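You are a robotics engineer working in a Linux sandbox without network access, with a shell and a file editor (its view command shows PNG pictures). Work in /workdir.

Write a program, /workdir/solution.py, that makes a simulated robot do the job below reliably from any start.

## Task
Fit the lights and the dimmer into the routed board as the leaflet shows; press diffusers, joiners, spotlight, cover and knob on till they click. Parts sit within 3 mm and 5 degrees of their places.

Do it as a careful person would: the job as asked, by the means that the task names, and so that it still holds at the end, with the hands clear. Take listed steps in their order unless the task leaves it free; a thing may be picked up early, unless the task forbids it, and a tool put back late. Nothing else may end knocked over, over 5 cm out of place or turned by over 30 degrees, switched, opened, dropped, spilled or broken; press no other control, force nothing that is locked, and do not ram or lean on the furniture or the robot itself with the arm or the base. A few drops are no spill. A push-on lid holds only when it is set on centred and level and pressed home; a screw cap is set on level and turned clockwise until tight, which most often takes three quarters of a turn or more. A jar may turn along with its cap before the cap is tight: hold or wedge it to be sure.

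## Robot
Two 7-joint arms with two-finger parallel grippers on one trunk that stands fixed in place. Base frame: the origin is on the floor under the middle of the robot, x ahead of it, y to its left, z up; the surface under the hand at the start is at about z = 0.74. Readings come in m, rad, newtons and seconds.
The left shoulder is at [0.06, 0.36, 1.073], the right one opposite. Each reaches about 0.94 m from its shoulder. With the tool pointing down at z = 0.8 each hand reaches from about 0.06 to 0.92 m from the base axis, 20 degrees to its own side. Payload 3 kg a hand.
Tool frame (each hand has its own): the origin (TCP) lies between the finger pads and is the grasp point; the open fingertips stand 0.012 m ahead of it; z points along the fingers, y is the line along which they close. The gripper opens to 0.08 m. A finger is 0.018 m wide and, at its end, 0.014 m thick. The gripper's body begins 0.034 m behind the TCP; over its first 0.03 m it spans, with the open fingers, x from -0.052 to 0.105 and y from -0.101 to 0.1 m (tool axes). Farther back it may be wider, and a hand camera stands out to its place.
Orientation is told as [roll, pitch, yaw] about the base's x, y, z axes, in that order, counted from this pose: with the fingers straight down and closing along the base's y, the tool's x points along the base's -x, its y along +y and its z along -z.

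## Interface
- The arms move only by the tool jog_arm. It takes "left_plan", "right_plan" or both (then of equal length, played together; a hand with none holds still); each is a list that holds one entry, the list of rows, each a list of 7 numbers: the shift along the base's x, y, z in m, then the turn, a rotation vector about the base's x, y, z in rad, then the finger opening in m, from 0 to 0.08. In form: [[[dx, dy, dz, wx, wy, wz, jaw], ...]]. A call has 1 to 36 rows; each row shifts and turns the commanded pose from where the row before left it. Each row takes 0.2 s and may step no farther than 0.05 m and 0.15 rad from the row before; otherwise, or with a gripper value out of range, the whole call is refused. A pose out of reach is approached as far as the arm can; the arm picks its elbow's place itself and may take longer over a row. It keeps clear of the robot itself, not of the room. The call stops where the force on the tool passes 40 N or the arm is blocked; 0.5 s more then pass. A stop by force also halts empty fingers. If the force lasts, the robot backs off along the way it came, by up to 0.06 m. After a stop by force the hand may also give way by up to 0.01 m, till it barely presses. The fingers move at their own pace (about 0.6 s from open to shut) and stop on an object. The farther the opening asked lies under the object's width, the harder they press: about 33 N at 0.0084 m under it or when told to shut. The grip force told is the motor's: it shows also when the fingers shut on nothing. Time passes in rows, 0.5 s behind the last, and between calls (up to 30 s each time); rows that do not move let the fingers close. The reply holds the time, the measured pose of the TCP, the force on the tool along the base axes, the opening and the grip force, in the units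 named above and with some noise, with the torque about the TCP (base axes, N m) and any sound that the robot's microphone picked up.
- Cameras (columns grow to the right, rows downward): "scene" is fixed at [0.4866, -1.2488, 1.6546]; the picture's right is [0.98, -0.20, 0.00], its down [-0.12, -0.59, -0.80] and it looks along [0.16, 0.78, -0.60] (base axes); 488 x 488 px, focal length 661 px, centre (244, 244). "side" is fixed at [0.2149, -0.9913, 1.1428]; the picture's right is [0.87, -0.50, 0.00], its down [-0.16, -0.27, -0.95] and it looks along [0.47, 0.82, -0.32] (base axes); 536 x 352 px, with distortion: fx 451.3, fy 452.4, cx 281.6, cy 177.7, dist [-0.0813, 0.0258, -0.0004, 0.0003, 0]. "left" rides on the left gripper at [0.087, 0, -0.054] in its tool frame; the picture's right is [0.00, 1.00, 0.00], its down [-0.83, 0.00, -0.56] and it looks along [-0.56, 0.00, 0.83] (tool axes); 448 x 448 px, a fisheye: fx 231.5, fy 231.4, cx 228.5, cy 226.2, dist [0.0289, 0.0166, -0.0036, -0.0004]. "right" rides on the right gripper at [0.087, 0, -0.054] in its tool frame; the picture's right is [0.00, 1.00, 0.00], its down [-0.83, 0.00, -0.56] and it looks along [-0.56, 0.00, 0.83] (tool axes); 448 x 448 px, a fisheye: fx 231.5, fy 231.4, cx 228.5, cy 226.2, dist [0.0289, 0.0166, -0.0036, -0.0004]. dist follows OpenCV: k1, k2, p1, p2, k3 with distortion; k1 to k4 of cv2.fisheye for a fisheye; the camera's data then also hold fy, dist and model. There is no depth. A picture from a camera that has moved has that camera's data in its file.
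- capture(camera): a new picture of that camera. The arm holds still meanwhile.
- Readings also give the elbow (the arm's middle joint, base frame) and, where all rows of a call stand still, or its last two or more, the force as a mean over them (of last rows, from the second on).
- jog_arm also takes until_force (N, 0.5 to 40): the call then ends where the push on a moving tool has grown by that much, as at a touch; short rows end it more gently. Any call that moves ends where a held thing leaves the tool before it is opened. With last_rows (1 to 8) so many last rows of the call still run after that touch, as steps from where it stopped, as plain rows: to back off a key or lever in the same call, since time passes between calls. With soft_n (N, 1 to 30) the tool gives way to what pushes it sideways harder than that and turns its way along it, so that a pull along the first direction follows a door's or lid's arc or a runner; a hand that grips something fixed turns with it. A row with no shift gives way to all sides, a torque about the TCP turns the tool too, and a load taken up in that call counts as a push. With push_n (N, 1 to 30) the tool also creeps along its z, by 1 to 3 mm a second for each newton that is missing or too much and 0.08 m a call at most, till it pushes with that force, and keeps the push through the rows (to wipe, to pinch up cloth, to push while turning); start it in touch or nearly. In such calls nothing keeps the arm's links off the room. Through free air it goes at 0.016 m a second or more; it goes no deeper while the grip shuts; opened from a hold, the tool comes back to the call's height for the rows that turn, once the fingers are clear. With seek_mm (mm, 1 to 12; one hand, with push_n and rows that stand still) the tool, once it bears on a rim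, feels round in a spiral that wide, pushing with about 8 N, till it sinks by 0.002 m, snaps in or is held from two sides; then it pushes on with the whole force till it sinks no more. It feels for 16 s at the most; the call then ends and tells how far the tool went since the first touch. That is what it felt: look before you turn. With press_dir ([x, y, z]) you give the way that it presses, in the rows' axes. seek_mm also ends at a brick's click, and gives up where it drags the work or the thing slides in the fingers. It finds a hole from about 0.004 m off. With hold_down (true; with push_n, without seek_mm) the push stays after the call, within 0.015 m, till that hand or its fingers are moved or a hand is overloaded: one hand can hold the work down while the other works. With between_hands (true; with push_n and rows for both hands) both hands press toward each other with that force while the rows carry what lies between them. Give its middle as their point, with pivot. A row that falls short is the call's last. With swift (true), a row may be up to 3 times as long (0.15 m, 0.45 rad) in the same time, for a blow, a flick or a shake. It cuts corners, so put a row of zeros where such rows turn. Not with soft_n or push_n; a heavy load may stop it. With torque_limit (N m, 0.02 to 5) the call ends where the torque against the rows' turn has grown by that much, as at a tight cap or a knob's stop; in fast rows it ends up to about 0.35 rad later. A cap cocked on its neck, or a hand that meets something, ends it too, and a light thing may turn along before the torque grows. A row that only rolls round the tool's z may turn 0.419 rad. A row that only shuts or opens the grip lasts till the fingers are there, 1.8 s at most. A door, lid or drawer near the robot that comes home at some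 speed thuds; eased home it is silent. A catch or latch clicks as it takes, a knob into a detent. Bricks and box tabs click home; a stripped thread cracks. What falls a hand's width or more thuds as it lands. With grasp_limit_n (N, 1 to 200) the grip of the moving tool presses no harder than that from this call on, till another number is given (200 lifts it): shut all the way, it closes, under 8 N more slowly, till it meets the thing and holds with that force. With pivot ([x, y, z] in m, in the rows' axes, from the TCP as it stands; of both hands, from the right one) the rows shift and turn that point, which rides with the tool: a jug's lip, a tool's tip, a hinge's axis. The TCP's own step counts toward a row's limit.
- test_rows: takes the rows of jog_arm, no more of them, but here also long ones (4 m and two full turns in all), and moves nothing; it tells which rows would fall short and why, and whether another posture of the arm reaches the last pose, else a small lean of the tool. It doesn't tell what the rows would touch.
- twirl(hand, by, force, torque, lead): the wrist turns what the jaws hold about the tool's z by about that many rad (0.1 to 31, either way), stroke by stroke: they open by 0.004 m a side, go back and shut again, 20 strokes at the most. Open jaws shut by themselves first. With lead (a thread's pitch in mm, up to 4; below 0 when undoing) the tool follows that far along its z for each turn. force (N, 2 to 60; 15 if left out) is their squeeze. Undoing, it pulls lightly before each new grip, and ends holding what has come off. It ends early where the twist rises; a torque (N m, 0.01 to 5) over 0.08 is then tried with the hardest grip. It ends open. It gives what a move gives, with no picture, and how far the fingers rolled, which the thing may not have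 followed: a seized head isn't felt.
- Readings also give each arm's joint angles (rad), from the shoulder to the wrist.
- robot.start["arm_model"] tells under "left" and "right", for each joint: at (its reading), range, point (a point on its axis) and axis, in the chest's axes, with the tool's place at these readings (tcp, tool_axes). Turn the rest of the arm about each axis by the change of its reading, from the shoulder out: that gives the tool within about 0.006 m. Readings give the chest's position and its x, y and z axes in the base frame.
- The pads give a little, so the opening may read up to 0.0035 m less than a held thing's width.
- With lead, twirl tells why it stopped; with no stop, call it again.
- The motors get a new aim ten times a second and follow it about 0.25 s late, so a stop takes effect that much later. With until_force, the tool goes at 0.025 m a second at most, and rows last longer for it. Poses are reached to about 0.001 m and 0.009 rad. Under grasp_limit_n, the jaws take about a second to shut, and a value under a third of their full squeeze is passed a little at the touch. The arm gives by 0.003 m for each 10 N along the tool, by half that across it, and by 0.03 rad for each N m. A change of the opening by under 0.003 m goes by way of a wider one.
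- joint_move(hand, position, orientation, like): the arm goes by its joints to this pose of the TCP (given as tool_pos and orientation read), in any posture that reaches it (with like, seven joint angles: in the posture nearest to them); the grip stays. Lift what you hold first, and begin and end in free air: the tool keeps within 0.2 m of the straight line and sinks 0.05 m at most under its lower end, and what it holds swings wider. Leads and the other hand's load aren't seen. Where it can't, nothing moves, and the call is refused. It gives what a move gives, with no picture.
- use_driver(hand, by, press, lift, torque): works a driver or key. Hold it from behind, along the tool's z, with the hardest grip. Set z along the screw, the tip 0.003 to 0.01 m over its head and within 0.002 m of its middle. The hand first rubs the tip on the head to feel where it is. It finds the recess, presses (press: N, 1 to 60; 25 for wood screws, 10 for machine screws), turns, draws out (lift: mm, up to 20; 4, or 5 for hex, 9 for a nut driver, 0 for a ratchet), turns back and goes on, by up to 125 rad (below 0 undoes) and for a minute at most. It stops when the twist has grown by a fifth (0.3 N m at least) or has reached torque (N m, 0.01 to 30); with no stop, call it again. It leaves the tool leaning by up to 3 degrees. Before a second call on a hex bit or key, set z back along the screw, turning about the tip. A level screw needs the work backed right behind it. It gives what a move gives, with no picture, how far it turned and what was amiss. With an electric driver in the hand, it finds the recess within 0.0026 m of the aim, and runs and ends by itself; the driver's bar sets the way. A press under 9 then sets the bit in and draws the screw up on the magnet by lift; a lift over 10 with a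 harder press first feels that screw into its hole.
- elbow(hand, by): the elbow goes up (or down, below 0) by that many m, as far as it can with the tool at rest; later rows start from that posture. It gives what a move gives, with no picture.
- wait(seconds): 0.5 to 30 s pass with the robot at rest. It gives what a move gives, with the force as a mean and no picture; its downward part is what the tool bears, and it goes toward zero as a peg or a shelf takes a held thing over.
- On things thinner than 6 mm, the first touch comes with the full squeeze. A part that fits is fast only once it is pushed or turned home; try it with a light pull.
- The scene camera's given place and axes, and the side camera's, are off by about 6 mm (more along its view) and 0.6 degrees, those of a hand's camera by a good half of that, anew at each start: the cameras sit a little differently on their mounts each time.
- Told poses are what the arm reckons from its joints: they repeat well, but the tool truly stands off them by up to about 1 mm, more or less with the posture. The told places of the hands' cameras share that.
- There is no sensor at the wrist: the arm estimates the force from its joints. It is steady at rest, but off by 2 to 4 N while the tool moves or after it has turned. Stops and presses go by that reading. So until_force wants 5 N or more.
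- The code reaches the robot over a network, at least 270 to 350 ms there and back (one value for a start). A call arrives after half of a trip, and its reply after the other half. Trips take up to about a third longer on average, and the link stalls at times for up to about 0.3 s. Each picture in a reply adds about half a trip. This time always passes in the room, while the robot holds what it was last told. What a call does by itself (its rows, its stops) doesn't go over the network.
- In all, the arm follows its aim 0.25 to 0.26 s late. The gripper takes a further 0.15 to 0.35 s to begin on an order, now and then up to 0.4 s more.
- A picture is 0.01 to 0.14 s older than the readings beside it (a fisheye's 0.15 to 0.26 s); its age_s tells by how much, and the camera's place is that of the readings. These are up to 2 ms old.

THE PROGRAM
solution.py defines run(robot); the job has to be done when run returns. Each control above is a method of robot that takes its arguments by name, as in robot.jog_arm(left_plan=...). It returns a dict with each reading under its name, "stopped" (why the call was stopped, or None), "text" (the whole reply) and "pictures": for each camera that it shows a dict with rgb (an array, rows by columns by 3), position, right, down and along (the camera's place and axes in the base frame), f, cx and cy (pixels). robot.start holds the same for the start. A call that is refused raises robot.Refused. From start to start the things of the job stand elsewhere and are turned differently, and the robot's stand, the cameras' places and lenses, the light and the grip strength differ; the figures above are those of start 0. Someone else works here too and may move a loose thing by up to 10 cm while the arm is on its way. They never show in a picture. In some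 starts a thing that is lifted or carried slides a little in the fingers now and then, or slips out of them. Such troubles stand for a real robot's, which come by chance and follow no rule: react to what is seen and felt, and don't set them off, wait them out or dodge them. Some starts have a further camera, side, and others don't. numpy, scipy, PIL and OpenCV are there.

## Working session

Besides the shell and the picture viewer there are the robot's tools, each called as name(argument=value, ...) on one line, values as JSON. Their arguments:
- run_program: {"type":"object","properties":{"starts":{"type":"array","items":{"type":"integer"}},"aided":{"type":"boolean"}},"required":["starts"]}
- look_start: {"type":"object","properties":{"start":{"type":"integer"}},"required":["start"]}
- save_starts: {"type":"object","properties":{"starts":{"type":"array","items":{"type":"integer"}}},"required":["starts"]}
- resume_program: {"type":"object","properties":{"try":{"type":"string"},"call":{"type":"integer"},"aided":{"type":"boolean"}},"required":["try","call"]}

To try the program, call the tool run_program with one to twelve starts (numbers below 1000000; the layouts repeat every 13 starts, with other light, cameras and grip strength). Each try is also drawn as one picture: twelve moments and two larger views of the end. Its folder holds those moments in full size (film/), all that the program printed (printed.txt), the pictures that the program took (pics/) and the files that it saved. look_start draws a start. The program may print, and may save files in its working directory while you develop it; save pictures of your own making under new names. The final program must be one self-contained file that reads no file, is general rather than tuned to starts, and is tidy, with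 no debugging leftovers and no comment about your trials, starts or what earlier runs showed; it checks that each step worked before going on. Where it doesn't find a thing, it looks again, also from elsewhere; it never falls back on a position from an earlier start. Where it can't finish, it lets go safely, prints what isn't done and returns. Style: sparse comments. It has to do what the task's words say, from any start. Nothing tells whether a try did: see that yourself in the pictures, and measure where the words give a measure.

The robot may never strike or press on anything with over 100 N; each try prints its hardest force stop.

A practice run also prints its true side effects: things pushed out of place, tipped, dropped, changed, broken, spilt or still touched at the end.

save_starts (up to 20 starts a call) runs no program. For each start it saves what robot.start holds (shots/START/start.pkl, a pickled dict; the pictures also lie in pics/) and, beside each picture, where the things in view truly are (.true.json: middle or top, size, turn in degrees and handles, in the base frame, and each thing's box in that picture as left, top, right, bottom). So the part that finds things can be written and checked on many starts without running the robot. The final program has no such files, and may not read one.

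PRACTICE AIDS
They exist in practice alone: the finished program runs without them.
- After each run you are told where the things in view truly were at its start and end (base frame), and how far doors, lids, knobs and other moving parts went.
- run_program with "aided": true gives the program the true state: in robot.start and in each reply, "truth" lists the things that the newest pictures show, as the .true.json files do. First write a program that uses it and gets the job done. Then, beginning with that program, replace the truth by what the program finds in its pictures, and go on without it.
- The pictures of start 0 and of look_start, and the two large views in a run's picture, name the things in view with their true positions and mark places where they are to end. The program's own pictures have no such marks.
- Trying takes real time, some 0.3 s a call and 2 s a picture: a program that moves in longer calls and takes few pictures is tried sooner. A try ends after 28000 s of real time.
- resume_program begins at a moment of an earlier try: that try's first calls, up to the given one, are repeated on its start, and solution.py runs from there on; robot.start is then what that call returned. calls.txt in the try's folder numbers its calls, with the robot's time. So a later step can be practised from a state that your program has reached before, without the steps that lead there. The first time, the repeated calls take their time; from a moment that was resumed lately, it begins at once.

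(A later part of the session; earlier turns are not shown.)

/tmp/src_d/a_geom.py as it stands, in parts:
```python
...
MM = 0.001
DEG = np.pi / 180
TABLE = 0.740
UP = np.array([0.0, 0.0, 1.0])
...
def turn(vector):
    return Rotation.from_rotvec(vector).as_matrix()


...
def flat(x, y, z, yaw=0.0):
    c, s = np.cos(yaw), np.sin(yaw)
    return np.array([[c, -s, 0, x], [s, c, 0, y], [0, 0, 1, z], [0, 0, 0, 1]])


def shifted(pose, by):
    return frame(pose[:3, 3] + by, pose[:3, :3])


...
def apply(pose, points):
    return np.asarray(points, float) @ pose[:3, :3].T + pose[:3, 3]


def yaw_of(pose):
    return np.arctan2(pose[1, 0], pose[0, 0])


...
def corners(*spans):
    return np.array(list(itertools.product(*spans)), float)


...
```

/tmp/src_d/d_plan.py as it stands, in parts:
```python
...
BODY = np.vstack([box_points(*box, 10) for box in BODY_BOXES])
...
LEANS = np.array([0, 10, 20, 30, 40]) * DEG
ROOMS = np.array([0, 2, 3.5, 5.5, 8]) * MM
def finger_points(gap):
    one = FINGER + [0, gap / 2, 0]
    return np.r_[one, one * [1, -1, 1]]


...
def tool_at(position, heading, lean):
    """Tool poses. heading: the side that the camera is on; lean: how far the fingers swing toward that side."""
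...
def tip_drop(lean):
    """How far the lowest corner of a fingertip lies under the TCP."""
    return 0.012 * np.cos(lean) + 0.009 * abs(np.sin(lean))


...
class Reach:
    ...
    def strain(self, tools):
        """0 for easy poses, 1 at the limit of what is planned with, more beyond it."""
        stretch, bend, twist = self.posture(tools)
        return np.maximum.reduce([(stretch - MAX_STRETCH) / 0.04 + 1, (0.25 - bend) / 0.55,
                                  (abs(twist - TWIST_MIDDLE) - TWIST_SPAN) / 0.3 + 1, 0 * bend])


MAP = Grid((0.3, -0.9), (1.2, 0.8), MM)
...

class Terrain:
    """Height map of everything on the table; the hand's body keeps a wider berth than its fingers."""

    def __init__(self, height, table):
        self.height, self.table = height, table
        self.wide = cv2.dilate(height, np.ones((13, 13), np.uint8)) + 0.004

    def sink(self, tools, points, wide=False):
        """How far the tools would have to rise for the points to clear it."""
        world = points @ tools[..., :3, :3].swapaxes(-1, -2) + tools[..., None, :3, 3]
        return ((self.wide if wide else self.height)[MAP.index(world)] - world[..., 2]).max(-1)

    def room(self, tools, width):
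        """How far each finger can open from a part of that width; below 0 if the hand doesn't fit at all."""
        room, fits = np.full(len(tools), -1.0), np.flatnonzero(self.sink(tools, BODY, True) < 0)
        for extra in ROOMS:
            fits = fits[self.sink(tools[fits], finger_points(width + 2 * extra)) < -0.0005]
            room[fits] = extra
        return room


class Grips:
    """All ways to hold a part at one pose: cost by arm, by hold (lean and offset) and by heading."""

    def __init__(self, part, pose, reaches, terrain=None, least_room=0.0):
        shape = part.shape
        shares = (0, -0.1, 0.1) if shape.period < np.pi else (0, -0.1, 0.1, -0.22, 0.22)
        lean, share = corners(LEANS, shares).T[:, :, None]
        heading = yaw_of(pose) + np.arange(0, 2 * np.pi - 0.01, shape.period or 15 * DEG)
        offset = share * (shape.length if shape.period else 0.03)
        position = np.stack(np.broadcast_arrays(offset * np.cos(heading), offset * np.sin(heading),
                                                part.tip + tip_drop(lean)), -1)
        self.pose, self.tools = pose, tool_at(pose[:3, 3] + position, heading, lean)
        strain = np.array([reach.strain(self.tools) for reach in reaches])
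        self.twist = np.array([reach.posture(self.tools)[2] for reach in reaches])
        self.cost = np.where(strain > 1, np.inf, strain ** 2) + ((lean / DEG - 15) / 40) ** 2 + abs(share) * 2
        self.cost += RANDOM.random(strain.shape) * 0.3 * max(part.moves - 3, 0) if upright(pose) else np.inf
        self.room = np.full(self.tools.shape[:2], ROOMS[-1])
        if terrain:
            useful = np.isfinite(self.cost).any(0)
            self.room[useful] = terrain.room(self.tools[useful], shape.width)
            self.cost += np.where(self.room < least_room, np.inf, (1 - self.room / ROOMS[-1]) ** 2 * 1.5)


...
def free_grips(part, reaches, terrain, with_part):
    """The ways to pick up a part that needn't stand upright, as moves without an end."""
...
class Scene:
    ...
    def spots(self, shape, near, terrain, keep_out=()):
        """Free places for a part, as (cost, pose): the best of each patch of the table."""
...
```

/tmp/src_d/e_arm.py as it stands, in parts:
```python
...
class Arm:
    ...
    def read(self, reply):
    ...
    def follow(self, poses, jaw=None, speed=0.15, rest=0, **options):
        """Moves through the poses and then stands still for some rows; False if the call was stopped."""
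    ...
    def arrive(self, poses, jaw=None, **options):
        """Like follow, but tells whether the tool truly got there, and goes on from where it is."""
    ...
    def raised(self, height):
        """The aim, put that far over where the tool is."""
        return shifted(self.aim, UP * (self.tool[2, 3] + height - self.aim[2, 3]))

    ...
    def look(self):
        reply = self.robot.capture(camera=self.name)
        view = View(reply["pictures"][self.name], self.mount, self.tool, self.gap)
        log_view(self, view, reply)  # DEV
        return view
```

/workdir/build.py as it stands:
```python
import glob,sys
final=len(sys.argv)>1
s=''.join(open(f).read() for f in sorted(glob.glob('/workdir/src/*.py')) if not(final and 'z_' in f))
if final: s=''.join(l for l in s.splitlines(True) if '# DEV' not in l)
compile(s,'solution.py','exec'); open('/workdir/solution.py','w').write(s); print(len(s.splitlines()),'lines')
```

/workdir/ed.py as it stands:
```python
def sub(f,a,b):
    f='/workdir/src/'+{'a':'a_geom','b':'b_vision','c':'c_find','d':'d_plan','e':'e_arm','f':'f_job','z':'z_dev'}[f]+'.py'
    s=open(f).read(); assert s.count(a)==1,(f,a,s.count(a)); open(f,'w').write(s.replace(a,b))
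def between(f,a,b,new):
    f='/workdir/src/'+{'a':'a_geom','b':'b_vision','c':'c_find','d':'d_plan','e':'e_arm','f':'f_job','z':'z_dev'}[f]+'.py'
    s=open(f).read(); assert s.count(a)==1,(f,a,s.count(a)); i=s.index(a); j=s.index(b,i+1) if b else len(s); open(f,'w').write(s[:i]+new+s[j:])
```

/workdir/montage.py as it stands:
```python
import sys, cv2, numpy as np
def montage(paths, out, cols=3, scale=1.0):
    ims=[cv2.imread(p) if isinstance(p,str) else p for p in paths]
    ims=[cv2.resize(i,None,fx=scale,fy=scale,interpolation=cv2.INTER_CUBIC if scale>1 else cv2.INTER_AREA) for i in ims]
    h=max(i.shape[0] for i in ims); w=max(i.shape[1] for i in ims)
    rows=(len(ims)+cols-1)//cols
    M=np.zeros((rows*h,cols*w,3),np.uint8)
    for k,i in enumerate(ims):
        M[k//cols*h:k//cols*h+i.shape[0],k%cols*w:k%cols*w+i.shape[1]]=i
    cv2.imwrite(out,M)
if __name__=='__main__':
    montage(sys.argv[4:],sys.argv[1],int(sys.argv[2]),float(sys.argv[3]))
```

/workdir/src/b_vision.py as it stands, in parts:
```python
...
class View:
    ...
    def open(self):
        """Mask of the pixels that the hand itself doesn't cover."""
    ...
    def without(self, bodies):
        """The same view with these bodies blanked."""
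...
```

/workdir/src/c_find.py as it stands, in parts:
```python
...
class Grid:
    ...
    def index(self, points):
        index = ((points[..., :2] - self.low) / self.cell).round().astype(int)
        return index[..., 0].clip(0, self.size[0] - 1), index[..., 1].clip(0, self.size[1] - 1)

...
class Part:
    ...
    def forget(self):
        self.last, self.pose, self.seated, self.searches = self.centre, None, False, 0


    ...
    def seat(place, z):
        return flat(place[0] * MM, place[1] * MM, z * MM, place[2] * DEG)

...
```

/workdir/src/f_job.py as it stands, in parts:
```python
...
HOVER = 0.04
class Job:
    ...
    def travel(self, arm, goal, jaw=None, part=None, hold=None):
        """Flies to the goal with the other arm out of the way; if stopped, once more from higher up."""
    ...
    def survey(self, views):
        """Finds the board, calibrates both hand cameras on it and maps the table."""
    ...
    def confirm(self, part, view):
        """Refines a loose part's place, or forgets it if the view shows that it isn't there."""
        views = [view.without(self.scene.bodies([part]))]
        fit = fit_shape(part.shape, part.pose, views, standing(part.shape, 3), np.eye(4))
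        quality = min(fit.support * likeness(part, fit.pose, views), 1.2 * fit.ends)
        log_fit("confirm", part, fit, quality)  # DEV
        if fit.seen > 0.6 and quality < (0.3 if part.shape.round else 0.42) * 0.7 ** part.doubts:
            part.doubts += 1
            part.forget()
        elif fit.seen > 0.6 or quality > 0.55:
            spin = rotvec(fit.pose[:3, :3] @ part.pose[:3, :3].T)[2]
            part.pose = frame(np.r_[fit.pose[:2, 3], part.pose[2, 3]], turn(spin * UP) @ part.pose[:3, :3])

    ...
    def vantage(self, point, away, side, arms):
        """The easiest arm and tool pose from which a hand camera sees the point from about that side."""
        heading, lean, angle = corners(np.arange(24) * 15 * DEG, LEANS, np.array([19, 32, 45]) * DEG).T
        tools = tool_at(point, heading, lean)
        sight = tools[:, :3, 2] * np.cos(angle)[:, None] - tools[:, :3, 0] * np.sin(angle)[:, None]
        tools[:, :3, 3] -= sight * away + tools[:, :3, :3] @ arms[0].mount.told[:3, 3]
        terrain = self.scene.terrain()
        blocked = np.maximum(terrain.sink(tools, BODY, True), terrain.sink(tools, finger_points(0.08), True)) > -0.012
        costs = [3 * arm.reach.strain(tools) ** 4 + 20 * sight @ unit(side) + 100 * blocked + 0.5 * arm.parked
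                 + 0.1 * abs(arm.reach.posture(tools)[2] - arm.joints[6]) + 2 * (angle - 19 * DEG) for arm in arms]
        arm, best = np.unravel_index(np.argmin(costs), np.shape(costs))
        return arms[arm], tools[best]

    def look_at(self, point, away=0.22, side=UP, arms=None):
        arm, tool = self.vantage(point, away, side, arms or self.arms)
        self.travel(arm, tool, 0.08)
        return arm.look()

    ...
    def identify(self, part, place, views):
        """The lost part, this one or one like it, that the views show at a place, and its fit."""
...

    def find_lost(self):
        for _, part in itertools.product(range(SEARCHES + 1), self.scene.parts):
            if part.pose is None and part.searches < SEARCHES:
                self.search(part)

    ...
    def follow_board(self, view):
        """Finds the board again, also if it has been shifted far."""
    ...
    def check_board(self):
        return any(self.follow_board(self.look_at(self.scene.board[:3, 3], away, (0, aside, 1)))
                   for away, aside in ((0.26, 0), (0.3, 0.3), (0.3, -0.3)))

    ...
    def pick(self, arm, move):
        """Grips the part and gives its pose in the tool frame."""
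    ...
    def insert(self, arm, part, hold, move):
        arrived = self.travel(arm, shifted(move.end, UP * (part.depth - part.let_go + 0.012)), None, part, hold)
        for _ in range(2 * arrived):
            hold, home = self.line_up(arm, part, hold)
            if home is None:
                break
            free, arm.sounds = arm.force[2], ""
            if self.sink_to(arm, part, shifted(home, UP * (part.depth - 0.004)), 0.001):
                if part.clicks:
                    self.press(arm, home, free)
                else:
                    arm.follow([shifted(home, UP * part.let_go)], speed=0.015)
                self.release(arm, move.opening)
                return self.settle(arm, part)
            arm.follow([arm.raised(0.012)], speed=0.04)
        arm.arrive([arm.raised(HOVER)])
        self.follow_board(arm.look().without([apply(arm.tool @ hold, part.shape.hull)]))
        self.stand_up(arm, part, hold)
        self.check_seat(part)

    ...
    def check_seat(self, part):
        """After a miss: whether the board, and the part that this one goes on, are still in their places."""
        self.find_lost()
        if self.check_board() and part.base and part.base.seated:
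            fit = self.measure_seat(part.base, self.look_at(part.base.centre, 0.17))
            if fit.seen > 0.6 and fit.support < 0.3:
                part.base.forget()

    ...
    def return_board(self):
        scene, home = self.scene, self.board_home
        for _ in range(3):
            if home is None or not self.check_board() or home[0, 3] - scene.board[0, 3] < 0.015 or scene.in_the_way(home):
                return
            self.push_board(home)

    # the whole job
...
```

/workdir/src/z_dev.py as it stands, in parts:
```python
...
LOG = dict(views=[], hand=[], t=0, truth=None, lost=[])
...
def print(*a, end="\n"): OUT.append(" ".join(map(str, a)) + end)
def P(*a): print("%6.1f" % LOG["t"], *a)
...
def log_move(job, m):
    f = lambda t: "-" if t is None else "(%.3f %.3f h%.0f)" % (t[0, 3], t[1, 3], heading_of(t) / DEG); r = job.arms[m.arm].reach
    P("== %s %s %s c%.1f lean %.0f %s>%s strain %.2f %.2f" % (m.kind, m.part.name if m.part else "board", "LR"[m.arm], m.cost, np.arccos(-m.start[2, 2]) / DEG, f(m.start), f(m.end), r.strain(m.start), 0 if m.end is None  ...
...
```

View /workdir/v/a.png

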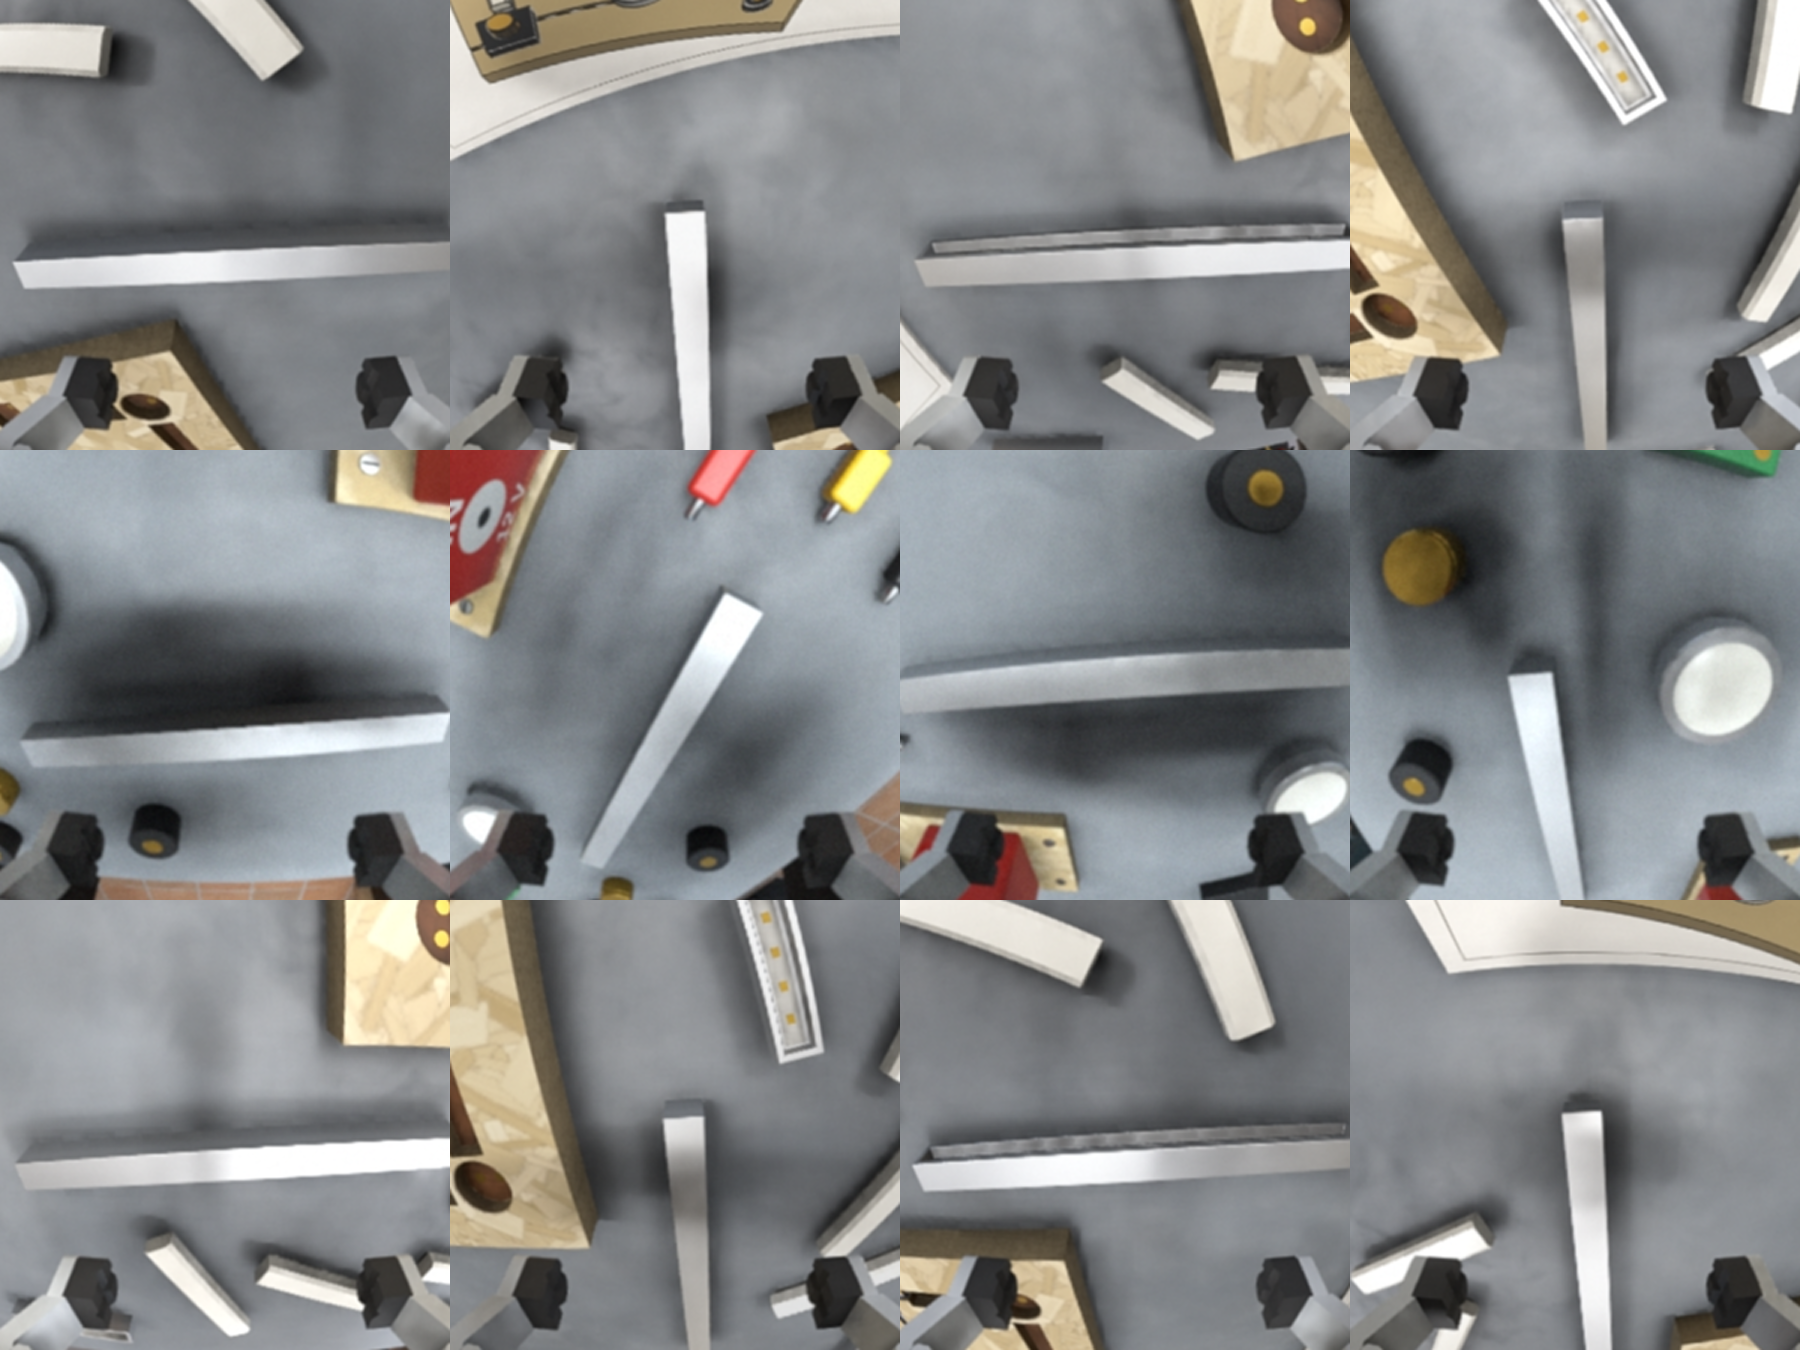

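```bash
cd /workdir && cat t13.py; cat exps/flips.py; cat exps/drops.py; cat t7.py; grep -h " lying .*\(bar\|diffuser\)" runs/01[2-9]*/log.txt runs/02*/log.txt | awk '{print $4,$5,$NF}' | sort | uniq -c
```

```text
from t12 import *
bad=n=0
for r,d,vs,p,t,V in cases(sys.argv[2:]):
    if t is None: continue
    t0=time.time(); place=d['place']
    if 'bodies' in d:
        vs=[v.without(d['bodies']) for v in vs]
        f=lying(p.shape,place,[V[d['views'][0]-1].without(d['bodies'])],d['levels'])
        if norm(apply(f.pose,p.shape.middle)[:2]-place[:2,3])<0.04: place=frame(np.r_[apply(f.pose,p.shape.middle)[:2],place[2,3]],flat(0,0,0,yaw_of(f.pose) if p.shape.slim else yaw_of(place))[:3,:3])
    else:
        for v,m in zip(vs,d['masks']): v.masks={3:cv2.imdecode(m,0)}
    f=lying(p.shape,place,vs,d['levels'])
    c=apply(f.pose,UP*p.shape.hull[:,2].max()/2)
    e=(c-t['centre'])*1e3
    b=norm(e)>3 or abs(t['tilt']-tilt_of(f.pose)/DEG)>5; bad+=b; n+=1
    if b or f.support<.5 or int(sys.argv[1]): print(r,d['views'][0],p.name,'%s/%.0f'%(t['tilt'],tilt_of(f.pose)/DEG),e.round(1),'sup %.2f ev %.0f'%(f.support,f.evidence),'%.1fs'%(time.time()-t0),'BAD' if b else '')
print(bad,'bad of',n)
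def flips(job):
    SAB["pictures"] = True
    job.survey(); sc = job.scene
    pickle.dump((sc.board, [p.pose for p in sc.parts]), open("poses.pkl", "wb"))
    by = {p.name: p for p in sc.parts}
    for name, roll in (("dimmer knob", 180), ("joiner", 180), ("medium light bar", 90), ("short light bar", 180), ("long diffuser", 180), ("medium diffuser", 90), ("dimmer cover", 180), ("spotlight", 180)):
        part = by[name]; true_shape, shape = part.shape, part.shape
        if part.pose is None: continue
        F = frame(shape.middle) @ frame(rotation=turn([roll * DEG, 0, 0])) @ frame(-shape.middle)
        move = sc.stand_up(part, sc.terrain([part]))
        fake = Part(name, Shape([Prism(shape.body.size if roll == 180 else (shape.length / MM, shape.height / MM), 0, (shape.height if roll == 180 else shape.width) / MM)], [loop(20, 0)]), (), None, 0, 0.004, pose=part.pose @ F)
        if roll == 90: F = frame(shape.middle) @ frame(rotation=turn([roll * DEG, 0, 0])) @ frame(-fake.shape.middle); fake.pose = part.pose @ F
        if name == "spotlight": fake.shape = Shape([Prism(54, 0, 22)], [loop(20, 0)])
        if name == "medium diffuser": fake.shape.width = 0.017
        move = sc.stand_up(fake, sc.terrain([part]), [part]); move.part = part
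        log_move(job, move); arm = job.arms[move.arm]
        try:
            hold = job.pick(arm, move)
            if hold is None: continue
            real = job.as_gripped, job.in_hand, job.confirm
            job.as_gripped = lambda a, p, h, d: (LOG["hand"].append((a.look().index, name, h @ inv(F))), h)[1]
            job.in_hand = lambda p, h, v: h
            job.confirm = lambda *a: None
            job.stand_up(arm, fake, hold @ F)
            job.as_gripped, job.in_hand, job.confirm = real
        except Slipped:
            P("slipped"); continue
        if fake.pose is None: continue
        part.pose = fake.pose @ inv(F); P("put", name, part.pose.round(4).tolist())
        for h in (0.2, 0.13):
            v = job.look_at(part.centre, h); LOG["lost"].append((v.index, name, part.pose))
EXPERIMENT = flips
def drops(job):
    job.survey(); sc = job.scene; rng = np.random.default_rng(int(sc.board[0, 3] * 1e5))
    for p in sc.parts:
        if p.pose is None: job.search(p)
    order = [sc.parts[k] for k in (5, 4, 3, 9, 5, 2, 4, 12, 5, 9, 1, 3, 10, 4, 5, 11, 9, 3, 2, 12, 4, 6, 5, 9, 10, 11)]
    for part in order:
        if part.pose is None: continue
        move = sc.stand_up(part, sc.terrain([part]))
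        if not np.isfinite(move.cost): P("no grip", part.name); continue
        log_move(job, move); arm = job.arms[move.arm]
        try:
            hold = job.pick(arm, move)
            if hold is not None:
                terrain = sc.terrain([part])
                for _ in range(500):
                    u = rng.random()
                    xy = apply(sc.board, [rng.uniform(-.17, .17), rng.uniform(-.11, .11), 0])[:2] if u < .4 else (sc.board @ part.seat)[:2, 3] + rng.normal(size=2) * .006 if u < .65 else np.array([rng.uniform(.64, .8), sc.board[1, 3] + rng.uniform(-.4, .4)])
                    tool = tool_at((*xy, 0), rng.uniform(0, 6.28), rng.uniform(-10, 40) * DEG)
                    tool[:3, :3] = tool[:3, :3] @ turn([rng.normal() * .2, 0, 0])
                    tool[2, 3] += max(terrain.sink(tool, apply(hold, part.shape.skin)) + rng.uniform(.012, .04), terrain.sink(tool, BODY, True) + .01, terrain.sink(tool, finger_points(.08), True) + .005)
                    if arm.reach.strain(tool) < .7 and xy[0] > .62: break
                job.travel(arm, tool, None, part, hold)
                part.last = apply(arm.tool @ hold, part.shape.middle)
                arm.follow([arm.aim, arm.aim, arm.aim, arm.raised(.04)], min(.08, arm.held + .02), speed=.08)
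        except Slipped as e:
            P("slipped"); part.last = e.args[0].tool[:3, 3]
        if part.pose is None and not job.search(part): P("not found", part.name)
EXPERIMENT = drops
from lib import *
import sys
REACH=[Reach((0.06,0.36,1.073),1),Reach((0.06,-0.36,1.073),-1)]
def mkscene(s):
    f=f'/tmp/sc{s}.pkl'
    try: B,lf,top,red,T=pickle.load(open(f,'rb'))
    except Exception:
        S,M,V,T=survey(s); b=tpose([t for t in T if 'board' in t['name']][0])
        for h in M: B=calibrate(M[h],V[h][1:],b)
        vs=V['left'][1:]+V['right'][1:]
        g=Grid((0.45,-0.75),(1.1,0.65),0.002); m=colour_maps(vs,g,B)
        lf=find_leaflet(m,g,B); top=table_top(m,g,B); idx=g.index(MAP.points())
        red=cv2.dilate(cv2.morphologyEx((m['red']>.5).astype(np.uint8),cv2.MORPH_OPEN,disc(0.012,g)),disc(0.015,g))[idx]>0
        top=top[idx]; pickle.dump((B,lf,top,red,T),open(f,'wb'))
    sc=Scene(REACH); sc.board=flat(*B[:2,3],TABLE,yaw_of(B)); sc.table=top; sc.add_leaflet(lf); sc.fixed[red]=TABLE+0.11
    T=list(T)
    for p in sc.parts:
        t=[t for t in T if t['name'].endswith(p.name)][0]; T.remove(t); p.pose=tpose(t)
    return sc
def desc(m):
    f=lambda t:'(%.2f %.2f h%4.0f)'%(t[0,3],t[1,3],heading_of(t)/DEG)
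    if m.end is None: return '%s %s %s c%.1f w%.0f %s'%(m.kind,m.part.name,'LR'[m.arm],m.cost,m.width*1e3,f(m.start))
    return '%s %s %s c%.1f l%.0f %s>%s st %.2f %.2f'%(m.kind,m.part.name if m.part else '','LR'[m.arm],m.cost,np.arccos(-m.start[2,2])/DEG,f(m.start),f(m.end),REACH[m.arm].strain(m.start),REACH[m.arm].strain(m.end))
def do(sc,m):
    if m.kind=='stand up':
        hold=inv(m.start)@m.part.pose; r=stance(m.part.shape,m.start,hold,m.width)
        m.part.pose=levelled(*(lambda p:(p,rest_height(sc.board,p[:3,3])))(sc.resting_place(m.part,REACH[m.arm],r,hold,m.width,m.start[:3,3])[0])); return
    m.part.pose=m.end@inv(m.start)@m.part.pose
    if m.kind=='fit': m.part.seated=True; m.part.pose=sc.board@m.part.seat
if __name__=='__main__':
  for s in map(int,sys.argv[2:]):
    sc=mkscene(s); t0=time.time(); goal=sc.work_place(); v=int(sys.argv[1])
    print('== layout',s-13,'board',sc.board[:2,3],'%.0f'%(yaw_of(sc.board)/DEG),'pull %.3f'%(sc.board[0,3]-goal[0,3]),[p.name for p in sc.in_the_way(goal)],'%.1fs'%(time.time()-t0))
    for _ in range(10):
        if sc.board_off(goal)<.01: break
        m=sc.toward(goal)
        if not m.possible: print('  FAIL board'); sc.move_board(goal); break
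        print('  ',desc(m))
        if m.kind=='pull': sc.move_board(goal)
        else: do(sc,m)
    for p in sc.parts:
        for k in range(6):
            t0=time.time(); m=sc.next_move(p)
            if not np.isfinite(m.cost): print('  FAIL',p.name); p.seated=True; p.pose=sc.board@p.seat; break
            if v or m.kind!='fit' or m.cost>4.5: print('  ',desc(m),'%.1fs'%(time.time()-t0))
            do(sc,m)
            if p.seated: break
      8 long diffuser 0/0
      1 long diffuser 0/4
      1 long diffuser 10/9
      1 long diffuser 48/56
      1 long diffuser 90/96
      1 long light 0.762]
      6 long light 0/0
      2 long light 180/180
      1 long light 180/90
      2 long light 90/90
      2 long light [0.74]
      3 medium diffuser 0/0
      1 medium diffuser 90/78
      3 medium diffuser 90/90
      5 medium light 0/0
      1 medium light 13/13
      1 medium light 18/162
      4 short diffuser 0/0
      1 short diffuser 180/180
      1 short diffuser 90/0
      1 short diffuser 91/179
      1 short diffuser 91/180
      1 short diffuser 91/92
      6 short light 0/0
      1 short light 0/83
```

```bash
cd /workdir && python - <<'E'
from ed import *
sub('d','''    """Height map of everything on the table; the hand's body keeps a wider berth than its fingers."""''','''    """Height map of everything on the table, also with a small berth for fingers and a wide one for the hand's body."""''')
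between('d','''        self.wide = cv2.dilate(height''','''class Grips:''','''        self.close = cv2.dilate(height, np.ones((3, 3), np.uint8))
        self.wide = cv2.dilate(height, np.ones((13, 13), np.uint8)) + 0.004

    def room(self, tools, width):
        """How far each finger can open from a part of that width; below 0 if the hand doesn't fit at all."""
        room, fits = np.full(len(tools), -1.0), np.flatnonzero(sink(tools, BODY, self.wide) < 0)
        for extra in ROOMS:
            fits = fits[sink(tools[fits], finger_points(width + 2 * extra), self.close) < -0.0005]
            room[fits] = extra
        return room


''')
sub('d','''class Terrain:''','''def sink(tools, points, height):
    """How far the tools would have to rise for the points to clear a height map."""
    world = points @ tools[..., :3, :3].swapaxes(-1, -2) + tools[..., None, :3, 3]
    return (height[MAP.index(world)] - world[..., 2]).max(-1)


class Terrain:''')
import re
for f in ('src/d_plan.py','src/f_job.py'):
    s=open(f).read()
    for m in re.finditer(r'.*\.sink\(.*',s): print(m.group(0))
E
```

```text
            room = np.where(with_part.sink(tools, BODY, True) < 0, terrain.room(tools, width), -1)
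    rise = np.maximum.reduce([terrain.sink(tools, BODY, True) + 0.003, terrain.sink(tools, low, True) + 0.004,
                    strain[free] += 9 * (np.maximum(terrain.sink(moved[free], BODY, True),
                                                    terrain.sink(moved[free], finger_points(gap)[::2], True)) > 0)
            if max(terrain.sink(start, finger_points(width + 0.006)), terrain.sink(start, BODY, True)) < 0:
        blocked = np.maximum(terrain.sink(tools, BODY, True), terrain.sink(tools, finger_points(0.08), True)) > -0.012
            if self.scene.terrain([part]).sink(shifted(home, UP * part.let_go), finger_points(arm.gap)) > 0.001:
```

```bash
cd /workdir && python - <<'E'
from ed import *
sub('d','with_part.sink(tools, BODY, True)','sink(tools, BODY, with_part.wide)')
sub('d','terrain.sink(tools, BODY, True) + 0.003, terrain.sink(tools, low, True) + 0.004','sink(tools, BODY, terrain.wide) + 0.003, sink(tools, low, terrain.wide) + 0.004')
sub('d','''(np.maximum(terrain.sink(moved[free], BODY, True),
                                                    terrain.sink(moved[free], finger_points(gap)[::2], True)) > 0)''','''(sink(moved[free], np.r_[BODY, finger_points(gap)[::2]], terrain.wide) > 0)''')
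sub('d','max(terrain.sink(start, finger_points(width + 0.006)), terrain.sink(start, BODY, True))','max(sink(start, finger_points(width + 0.006), terrain.height), sink(start, BODY, terrain.wide))')
sub('f','''        terrain = self.scene.terrain()
        blocked = np.maximum(terrain.sink(tools, BODY, True), terrain.sink(tools, finger_points(0.08), True)) > -0.012
''','''        blocked = sink(tools, np.r_[BODY, finger_points(0.08)], self.scene.terrain().wide) > -0.012
''')
sub('f','''            if self.scene.terrain([part]).sink(shifted(home, UP * part.let_go), finger_points(arm.gap)) > 0.001:''','''            if sink(shifted(home, UP * part.let_go), finger_points(arm.gap), self.scene.terrain([part]).height) > 0.001:''')
sub('f','''corners(np.arange(24) * 15 * DEG, LEANS, np.array([19, 32, 45]) * DEG).T''','''corners(np.arange(0, 360, 15), np.arange(-20, 41, 10), (19, 32, 45)).T * DEG''')
# board first
sub('f','''    def find_lost(self):
''','''    def find_lost(self):
        if any(part.pose is None and not part.searches for part in self.scene.parts):
            self.check_board()
''')
sub('f','''        self.find_lost()
        if self.check_board() and part.base and part.base.seated:''','''        self.find_lost()
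        if part.base and part.base.seated:''')
sub('f','''        """After a miss: whether the board, and the part that this one goes on, are still in their places."""''','''        """After a miss: where the part is, and whether the one that it goes on is still in its place."""''')
sub('f','''                part.forget()
                self.check_board()
                self.find_lost()''','''                part.forget()
                self.find_lost()''')
sub('f','''        arm.arrive([arm.raised(HOVER)])
        self.follow_board(arm.look().without([apply(arm.tool @ hold, part.shape.hull)]))
''','''        for _ in range(3):
            arm.arrive([arm.raised(HOVER)])
            if self.follow_board(arm.look().without([apply(arm.tool @ hold, part.shape.hull)])):
                break
''')
E
grep -n "sink\b" src/*.py | head -30
cat > src/z_exp.py <<'E'


def topple(job):
    job.survey([]); job.find_lost(); sc = job.scene; rng = np.random.default_rng(int(sc.board[0, 3] * 1e5 + job.robot.start["pictures"]["left"]["rgb"].sum()))
    LOG["cases"] = []
    for k in (2, 5, 1, 4, 0, 3, 2, 5, 1, 4, 0, 3, 2, 5, 1, 4):
        part = sc.parts[k]
        if part.pose is None: continue
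        moves = sorted(free_grips(part, sc.reaches, sc.terrain([part]), sc.terrain()), key=lambda m: m.cost + 9 * (m.width > .03))
        if not moves: P("no grip", part.name); continue
        move = moves[0]; log_move(job, move); arm = job.arms[move.arm]; part.doubts = 5
        try:
            hold = job.pick(arm, move)
            if hold is not None:
                terrain = sc.terrain([part]); spots = sorted(sc.spots(part.shape, part.last, terrain), key=lambda s: s[0] + 1.2 * rng.random() + 9 * (s[1][0, 3] < .66))
                for _, spot in spots:
                    tool = tool_at(spot[:3, 3], yaw_of(spot) + rng.integers(2) * np.pi, 10 * DEG)
                    tool[:3, :3] = turn(flat(0, 0, 0, yaw_of(spot))[:3, 0] * rng.choice([-1, 1]) * rng.uniform(42, 60) * DEG) @ tool[:3, :3]
                    tool[2, 3] += max(sink(tool, apply(hold, part.shape.skin), terrain.wide) + .012, sink(tool, BODY, terrain.wide) + .01, sink(tool, finger_points(.08), terrain.wide) + .005)
                    if arm.reach.strain(tool) < .7: break
                job.travel(arm, tool, None, part, hold)
                part.last = apply(arm.tool @ hold, part.shape.middle)
                arm.follow([arm.aim, arm.aim, arm.aim, arm.raised(.05)], min(.08, arm.held + .04), speed=.08)
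        except Slipped as e:
            P("slipped"); part.last = e.args[0].tool[:3, 3]
        if part.pose is not None: continue
        job.look_at(np.r_[part.last[:2], TABLE])
        ts = [t for t in LOG["truth"] if t["name"] == part.name]
        if not ts: P("gone", part.name); part.last = None; continue
        t = ts[0]; place = flat(*(np.array(t["centre"]) + rng.normal(size=3) * [.002, .002, 0]), (t["yaw"] + rng.normal() * 1.5) * DEG)
        arm = job.vantage(place[:3, 3], .15, UP, job.arms)[0]
        views = [job.look_at(apply(place, [0.4 * part.shape.length * x, 0, 0]), 0.15, place[:3, :3] @ [x, y, z], [arm]) for x, y in ((0, 1), (1, 0), (0, -1), (-1, 0)) for z in (1.4, 0.75)]
        found, fit = job.identify(part, place, views)
        part.pose = fit.pose
EXPERIMENT = topple
E
python build.py && python t7.py 0 13 14 15 16 17 18 19 20 21 22 23 24 25 2>&1 | cut -c1-130
```

```text
src/d_plan.py:105:def sink(tools, points, height):
src/d_plan.py:121:        room, fits = np.full(len(tools), -1.0), np.flatnonzero(sink(tools, BODY, self.wide) < 0)
src/d_plan.py:123:            fits = fits[sink(tools[fits], finger_points(width + 2 * extra), self.close) < -0.0005]
src/d_plan.py:215:            room = np.where(sink(tools, BODY, with_part.wide) < 0, terrain.room(tools, width), -1)
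src/d_plan.py:297:    rise = np.maximum.reduce([sink(tools, BODY, terrain.wide) + 0.003, sink(tools, low, terrain.wide) + 0.004,
src/d_plan.py:473:                    strain[free] += 9 * (sink(moved[free], np.r_[BODY, finger_points(gap)[::2]], terrain.wide) > 0)
src/d_plan.py:580:            if max(sink(start, finger_points(width + 0.006), terrain.height), sink(start, BODY, terrain.wide)) < 0:
src/f_job.py:118:        blocked = sink(tools, np.r_[BODY, finger_points(0.08)], self.scene.terrain().wide) > -0.012
src/f_job.py:339:            if sink(shifted(home, UP * part.let_go), finger_points(arm.gap), self.scene.terrain([part]).height) > 0.001:
src/f_job.py:355:            log_step("sink %s" % radius, arm, goal, free)  # DEV
2194 lines
== layout 0 board [ 0.78 -0.09] 84 pull 0.100 ['short diffuser'] 1.4s
   set down short diffuser R c4.5 l20 (0.61 0.05 h-173)>(0.63 -0.30 h 174) st 0.00 0.00
   pull  R c0.0 l10 (0.69 -0.08 h -96)>(0.59 -0.08 h -96) st 0.00 0.00
  FAIL joiner
  FAIL joiner
== layout 1 board [ 0.75 -0.04] -88 pull 0.100 ['dimmer module'] 1.6s
   set down dimmer module R c4.3 l20 (0.58 -0.22 h -84)>(0.70 -0.33 h-118) st 0.00 0.00
   pull  R c0.0 l10 (0.67 -0.04 h -88)>(0.57 -0.04 h -88) st 0.00 0.00
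  FAIL joiner
  FAIL joiner
   drag dimmer cover R c6.0 l40 (0.94 -0.28 h   5)>(0.87 -0.27 h   5) st 1.03 0.59 1.0s
== layout 2 board [ 0.74 -0.05] 1 pull 0.070 [] 0.8s
   pull  R c0.0 l10 (0.59 -0.04 h -89)>(0.52 -0.04 h -89) st 0.00 0.00
   fit medium light bar L c5.2 l30 (0.79 0.28 h   0)>(0.79 -0.02 h -89) st 0.53 0.88 0.0s
  FAIL joiner
  FAIL joiner
== layout 3 board [0.79 0.01] -87 pull 0.070 ['long diffuser'] 1.3s
   set down long diffuser R c5.8 l10 (0.63 0.09 h -95)>(0.67 -0.44 h-117) st 0.02 0.00
   pull  L c0.0 l10 (0.71 0.00 h  93)>(0.64 0.00 h  93) st 0.10 0.00
  FAIL joiner
  FAIL joiner
   drag dimmer cover R c5.8 l40 (0.93 -0.34 h -14)>(0.85 -0.34 h -14) st 0.61 0.60 1.5s
== layout 4 board [ 0.74 -0.08] -179 pull 0.070 [] 0.7s
   pull  R c0.0 l10 (0.59 -0.09 h -89)>(0.52 -0.09 h -89) st 0.00 0.00
   set down short light bar L c4.7 l10 (0.82 0.29 h  22)>(0.63 0.09 h -29) st 0.00 0.00 0.3s
   drag short diffuser L c11.7 l40 (0.94 0.29 h  10)>(0.80 0.38 h  10) st 0.92 0.91 1.3s
   set down short diffuser L c4.6 l10 (0.80 0.38 h 125)>(0.65 0.10 h 121) st 0.13 0.00 0.4s
  FAIL joiner
  FAIL joiner
== layout 5 board [ 0.78 -0.04] -90 pull 0.130 ['joiner', 'joiner'] 1.4s
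   set down joiner R c4.2 l20 (0.63 -0.19 h -91)>(0.66 -0.27 h-105) st 0.00 0.00
   set down joiner R c4.3 l20 (0.60 -0.08 h 134)>(0.61 -0.31 h 105) st 0.00 0.00
   pull  R c0.0 l10 (0.69 -0.04 h -90)>(0.56 -0.04 h -90) st 0.00 0.00
   drag medium diffuser L c6.7 l40 (0.91 0.22 h  21)>(0.82 0.34 h  21) st 0.60 0.63 2.1s
  FAIL joiner
  FAIL joiner
== layout 6 board [ 0.76 -0.05] -90 pull 0.130 ['dimmer module'] 1.5s
   set down dimmer module R c4.4 l20 (0.60 0.04 h-167)>(0.63 -0.29 h 150) st 0.00 0.00
   pull  R c0.0 l10 (0.68 -0.05 h -90)>(0.55 -0.05 h -90) st 0.00 0.00
   set down short diffuser L c4.6 l30 (0.86 0.17 h  16)>(0.84 0.11 h  -0) st 0.06 0.00 1.7s
   drag long light bar L c8.1 l40 (0.94 0.25 h  -7)>(0.85 0.36 h  -7) st 0.98 0.66 0.8s
  FAIL joiner
== layout 7 board [ 0.78 -0.04] -88 pull 0.130 ['long diffuser', 'joiner'] 1.3s
   set down joiner R c4.2 l20 (0.62 -0.15 h 143)>(0.66 -0.26 h 137) st 0.00 0.00
   set down long diffuser R c4.9 l20 (0.62 0.01 h -90)>(0.60 -0.49 h -88) st 0.00 0.00
   pull  R c0.0 l10 (0.70 -0.04 h -88)>(0.57 -0.04 h -88) st 0.00 0.00
  FAIL joiner
  FAIL joiner
== layout 8 board [ 0.76 -0.05] 86 pull 0.085 [] 1.4s
   pull  R c0.0 l10 (0.66 -0.05 h -94)>(0.58 -0.05 h -94) st 0.00 0.00
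   drag medium light bar L c7.1 l40 (0.93 0.30 h  11)>(0.82 0.38 h  11) st 0.78 0.81 0.9s
  FAIL joiner
  FAIL joiner
== layout 9 board [0.77 0.05] -88 pull 0.040 ['dimmer module'] 1.4s
   set down dimmer module R c4.5 l20 (0.61 -0.06 h -66)>(0.70 -0.19 h-118) st 0.00 0.00
   pull  L c0.0 l10 (0.69 0.05 h  92)>(0.65 0.05 h  92) st 0.00 0.00
  FAIL joiner
  FAIL joiner
== layout 10 board [0.76 0.06] -89 pull 0.000 [] 1.4s
   drag medium light bar L c6.1 l40 (0.88 0.41 h  48)>(0.83 0.35 h  48) st 0.03 0.00 1.9s
  FAIL joiner
  FAIL joiner
== layout 11 board [ 0.78 -0.03] -91 pull 0.130 ['dimmer module'] 1.3s
   set down dimmer module R c4.3 l20 (0.62 -0.11 h-178)>(0.62 -0.27 h 149) st 0.00 0.00
   pull  R c0.0 l10 (0.69 -0.03 h -91)>(0.56 -0.03 h -91) st 0.00 0.00
  FAIL joiner
== layout 12 board [0.79 0.07] -94 pull 0.115 ['short light bar'] 1.3s
   set down short light bar L c4.6 l10 (0.63 0.27 h 101)>(0.77 0.45 h 146) st 0.00 0.00
   pull  L c0.0 l10 (0.71 0.07 h  86)>(0.60 0.07 h  86) st 0.00 0.00
  FAIL joiner
  FAIL joiner
```

```bash
cd /workdir && cat > /tmp/c.py <<'E'
from lib import *
sc=Scene([]); sc.board=flat(0,0,0,0)
boxes=[]
for p in sc.parts[:6]:
    for s in p.shape.solids:
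        h=apply(p.seat,s.hull); boxes.append((h.min(0),h.max(0)))
g=np.stack(np.meshgrid(np.linspace(-9,9,19),np.linspace(0,13.5,15),np.linspace(-12,12,25),indexing='ij'),-1).reshape(-1,3)
g=g[(abs(g[:,0])==9)|(g[:,1]==0)|(g[:,1]==13.5)|(g[:,2]==12)]*MM
def clear(tool,gap):
    one=g+[0,gap/2,0]; w=apply(tool,np.r_[one,one*[1,-1,1]])
    d=[]
    for lo,hi in boxes:
        q=np.maximum(lo-w,w-hi); d.append((norm(q.clip(0),axis=1)+q.max(1).clip(None,0)).min())
    return min(d)*1e3
for j in (6,7,8):
    p=sc.parts[j]; print('joiner',p.seat[:2,3])
    for tip in (0.0115,0.014):
      for lean in (-20,0,10,20,30,40):
        for off in (-3,0,3):
            hs=np.arange(0,360,5) if lean or off else np.arange(0,180,5)
            c=[min(clear(tool_at(p.seat[:3,3]+[off*MM*np.cos(h*DEG),off*MM*np.sin(h*DEG),tip+tip_drop(lean*DEG)],h*DEG,lean*DEG),gp) for gp in (0.0288,0.033)) for h in hs]
            o=np.argsort(c)[::-1][:4]
            if j==7 or lean==20 and off==0 and tip<0.012: print('  tip',tip,'lean',lean,'off',off,[(int(hs[k]),round(c[k],1)) for k in o])
E
python /tmp/c.py | sed 's/np.float64//g'
```

```text
joiner [-0.12  0.07]
  tip 0.0115 lean 20 off 0 [(135, (-1.0)), (130, (-1.8)), (140, (-2.0)), (40, (-2.0))]
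joiner [0.12 0.07]
  tip 0.0115 lean -20 off -3 [(225, (0.7)), (230, (-0.1)), (220, (-0.5)), (235, (-1.1))]
  tip 0.0115 lean -20 off 0 [(225, (-1.0)), (230, (-1.8)), (320, (-2.0)), (220, (-2.0))]
  tip 0.0115 lean -20 off 3 [(45, (-1.2)), (310, (-2.1)), (50, (-2.1)), (140, (-2.3))]
  tip 0.0115 lean 0 off -3 [(225, (1.1)), (230, (-0.0)), (220, (-0.5)), (235, (-1.2))]
  tip 0.0115 lean 0 off 0 [(45, (-1.1)), (135, (-1.1)), (130, (-2.1)), (50, (-2.1))]
  tip 0.0115 lean 0 off 3 [(45, (1.1)), (50, (-0.0)), (40, (-0.5)), (305, (-1.2))]
  tip 0.0115 lean 10 off -3 [(225, (-0.3)), (230, (-1.4)), (220, (-1.4)), (320, (-1.6))]
  tip 0.0115 lean 10 off 0 [(45, (-1.1)), (135, (-1.6)), (225, (-2.0)), (315, (-2.0))]
  tip 0.0115 lean 10 off 3 [(45, (0.9)), (50, (-0.2)), (40, (-0.5)), (55, (-1.2))]
  tip 0.0115 lean 20 off -3 [(225, (-1.2)), (230, (-2.1)), (130, (-2.1)), (320, (-2.3))]
  tip 0.0115 lean 20 off 0 [(45, (-1.0)), (50, (-1.8)), (140, (-2.0)), (40, (-2.0))]
  tip 0.0115 lean 20 off 3 [(45, (0.7)), (50, (-0.1)), (40, (-0.5)), (55, (-1.1))]
  tip 0.0115 lean 30 off -3 [(225, (-2.4)), (315, (-2.4)), (135, (-2.7)), (45, (-2.7))]
  tip 0.0115 lean 30 off 0 [(45, (-1.3)), (50, (-1.9)), (40, (-1.9)), (305, (-2.7))]
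  tip 0.0115 lean 30 off 3 [(45, (0.4)), (50, (-0.5)), (40, (-0.6)), (55, (-1.3))]
  tip 0.0115 lean 40 off -3 [(225, (-2.4)), (315, (-2.5)), (135, (-2.6)), (45, (-2.6))]
  tip 0.0115 lean 40 off 0 [(45, (-1.5)), (50, (-2.0)), (40, (-2.3)), (305, (-2.9))]
  tip 0.0115 lean 40 off 3 [(45, (-0.4)), (50, (-0.9)), (40, (-1.3)), (55, (-1.6))]
  tip 0.014 lean -20 off -3 [(225, (1.5)), (230, (0.5)), (220, (-0.1)), (235, (-0.5))]
  tip 0.014 lean -20 off 0 [(225, (-0.5)), (230, (-1.2)), (220, (-1.6)), (320, (-2.1))]
  tip 0.014 lean -20 off 3 [(45, (-1.5)), (135, (-2.0)), (225, (-2.1)), (315, (-2.1))]
  tip 0.014 lean 0 off -3 [(225, (1.1)), (230, (-0.0)), (220, (-0.5)), (235, (-1.2))]
  tip 0.014 lean 0 off 0 [(45, (-1.1)), (135, (-1.1)), (130, (-2.1)), (50, (-2.1))]
  tip 0.014 lean 0 off 3 [(45, (1.1)), (50, (-0.0)), (40, (-0.5)), (305, (-1.2))]
  tip 0.014 lean 10 off -3 [(225, (-0.3)), (230, (-1.2)), (320, (-1.6)), (220, (-1.6))]
  tip 0.014 lean 10 off 0 [(45, (-0.7)), (310, (-1.7)), (50, (-1.7)), (135, (-1.9))]
  tip 0.014 lean 10 off 3 [(45, (1.3)), (50, (0.3)), (40, (-0.3)), (55, (-0.8))]
  tip 0.014 lean 20 off -3 [(225, (-1.5)), (315, (-2.0)), (135, (-2.1)), (45, (-2.1))]
  tip 0.014 lean 20 off 0 [(45, (-0.5)), (50, (-1.2)), (40, (-1.6)), (140, (-2.1))]
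  tip 0.014 lean 20 off 3 [(45, (1.5)), (50, (0.5)), (40, (-0.1)), (55, (-0.5))]
  tip 0.014 lean 30 off -3 [(45, (-2.0)), (135, (-2.0)), (315, (-2.4)), (225, (-2.4))]
  tip 0.014 lean 30 off 0 [(45, (-0.6)), (50, (-1.2)), (40, (-1.5)), (55, (-2.0))]
  tip 0.014 lean 30 off 3 [(45, (1.4)), (50, (0.4)), (40, (0.0)), (55, (-0.5))]
  tip 0.014 lean 40 off -3 [(225, (-1.6)), (315, (-1.6)), (135, (-1.7)), (45, (-1.7))]
  tip 0.014 lean 40 off 0 [(45, (-0.7)), (50, (-1.3)), (40, (-1.5)), (310, (-1.9))]
  tip 0.014 lean 40 off 3 [(45, (0.5)), (50, (0.0)), (40, (-0.4)), (55, (-0.7))]
joiner [ 0.12 -0.07]
  tip 0.0115 lean 20 off 0 [(270, (10.5)), (275, (9.0)), (265, (9.0)), (90, (8.4))]
```

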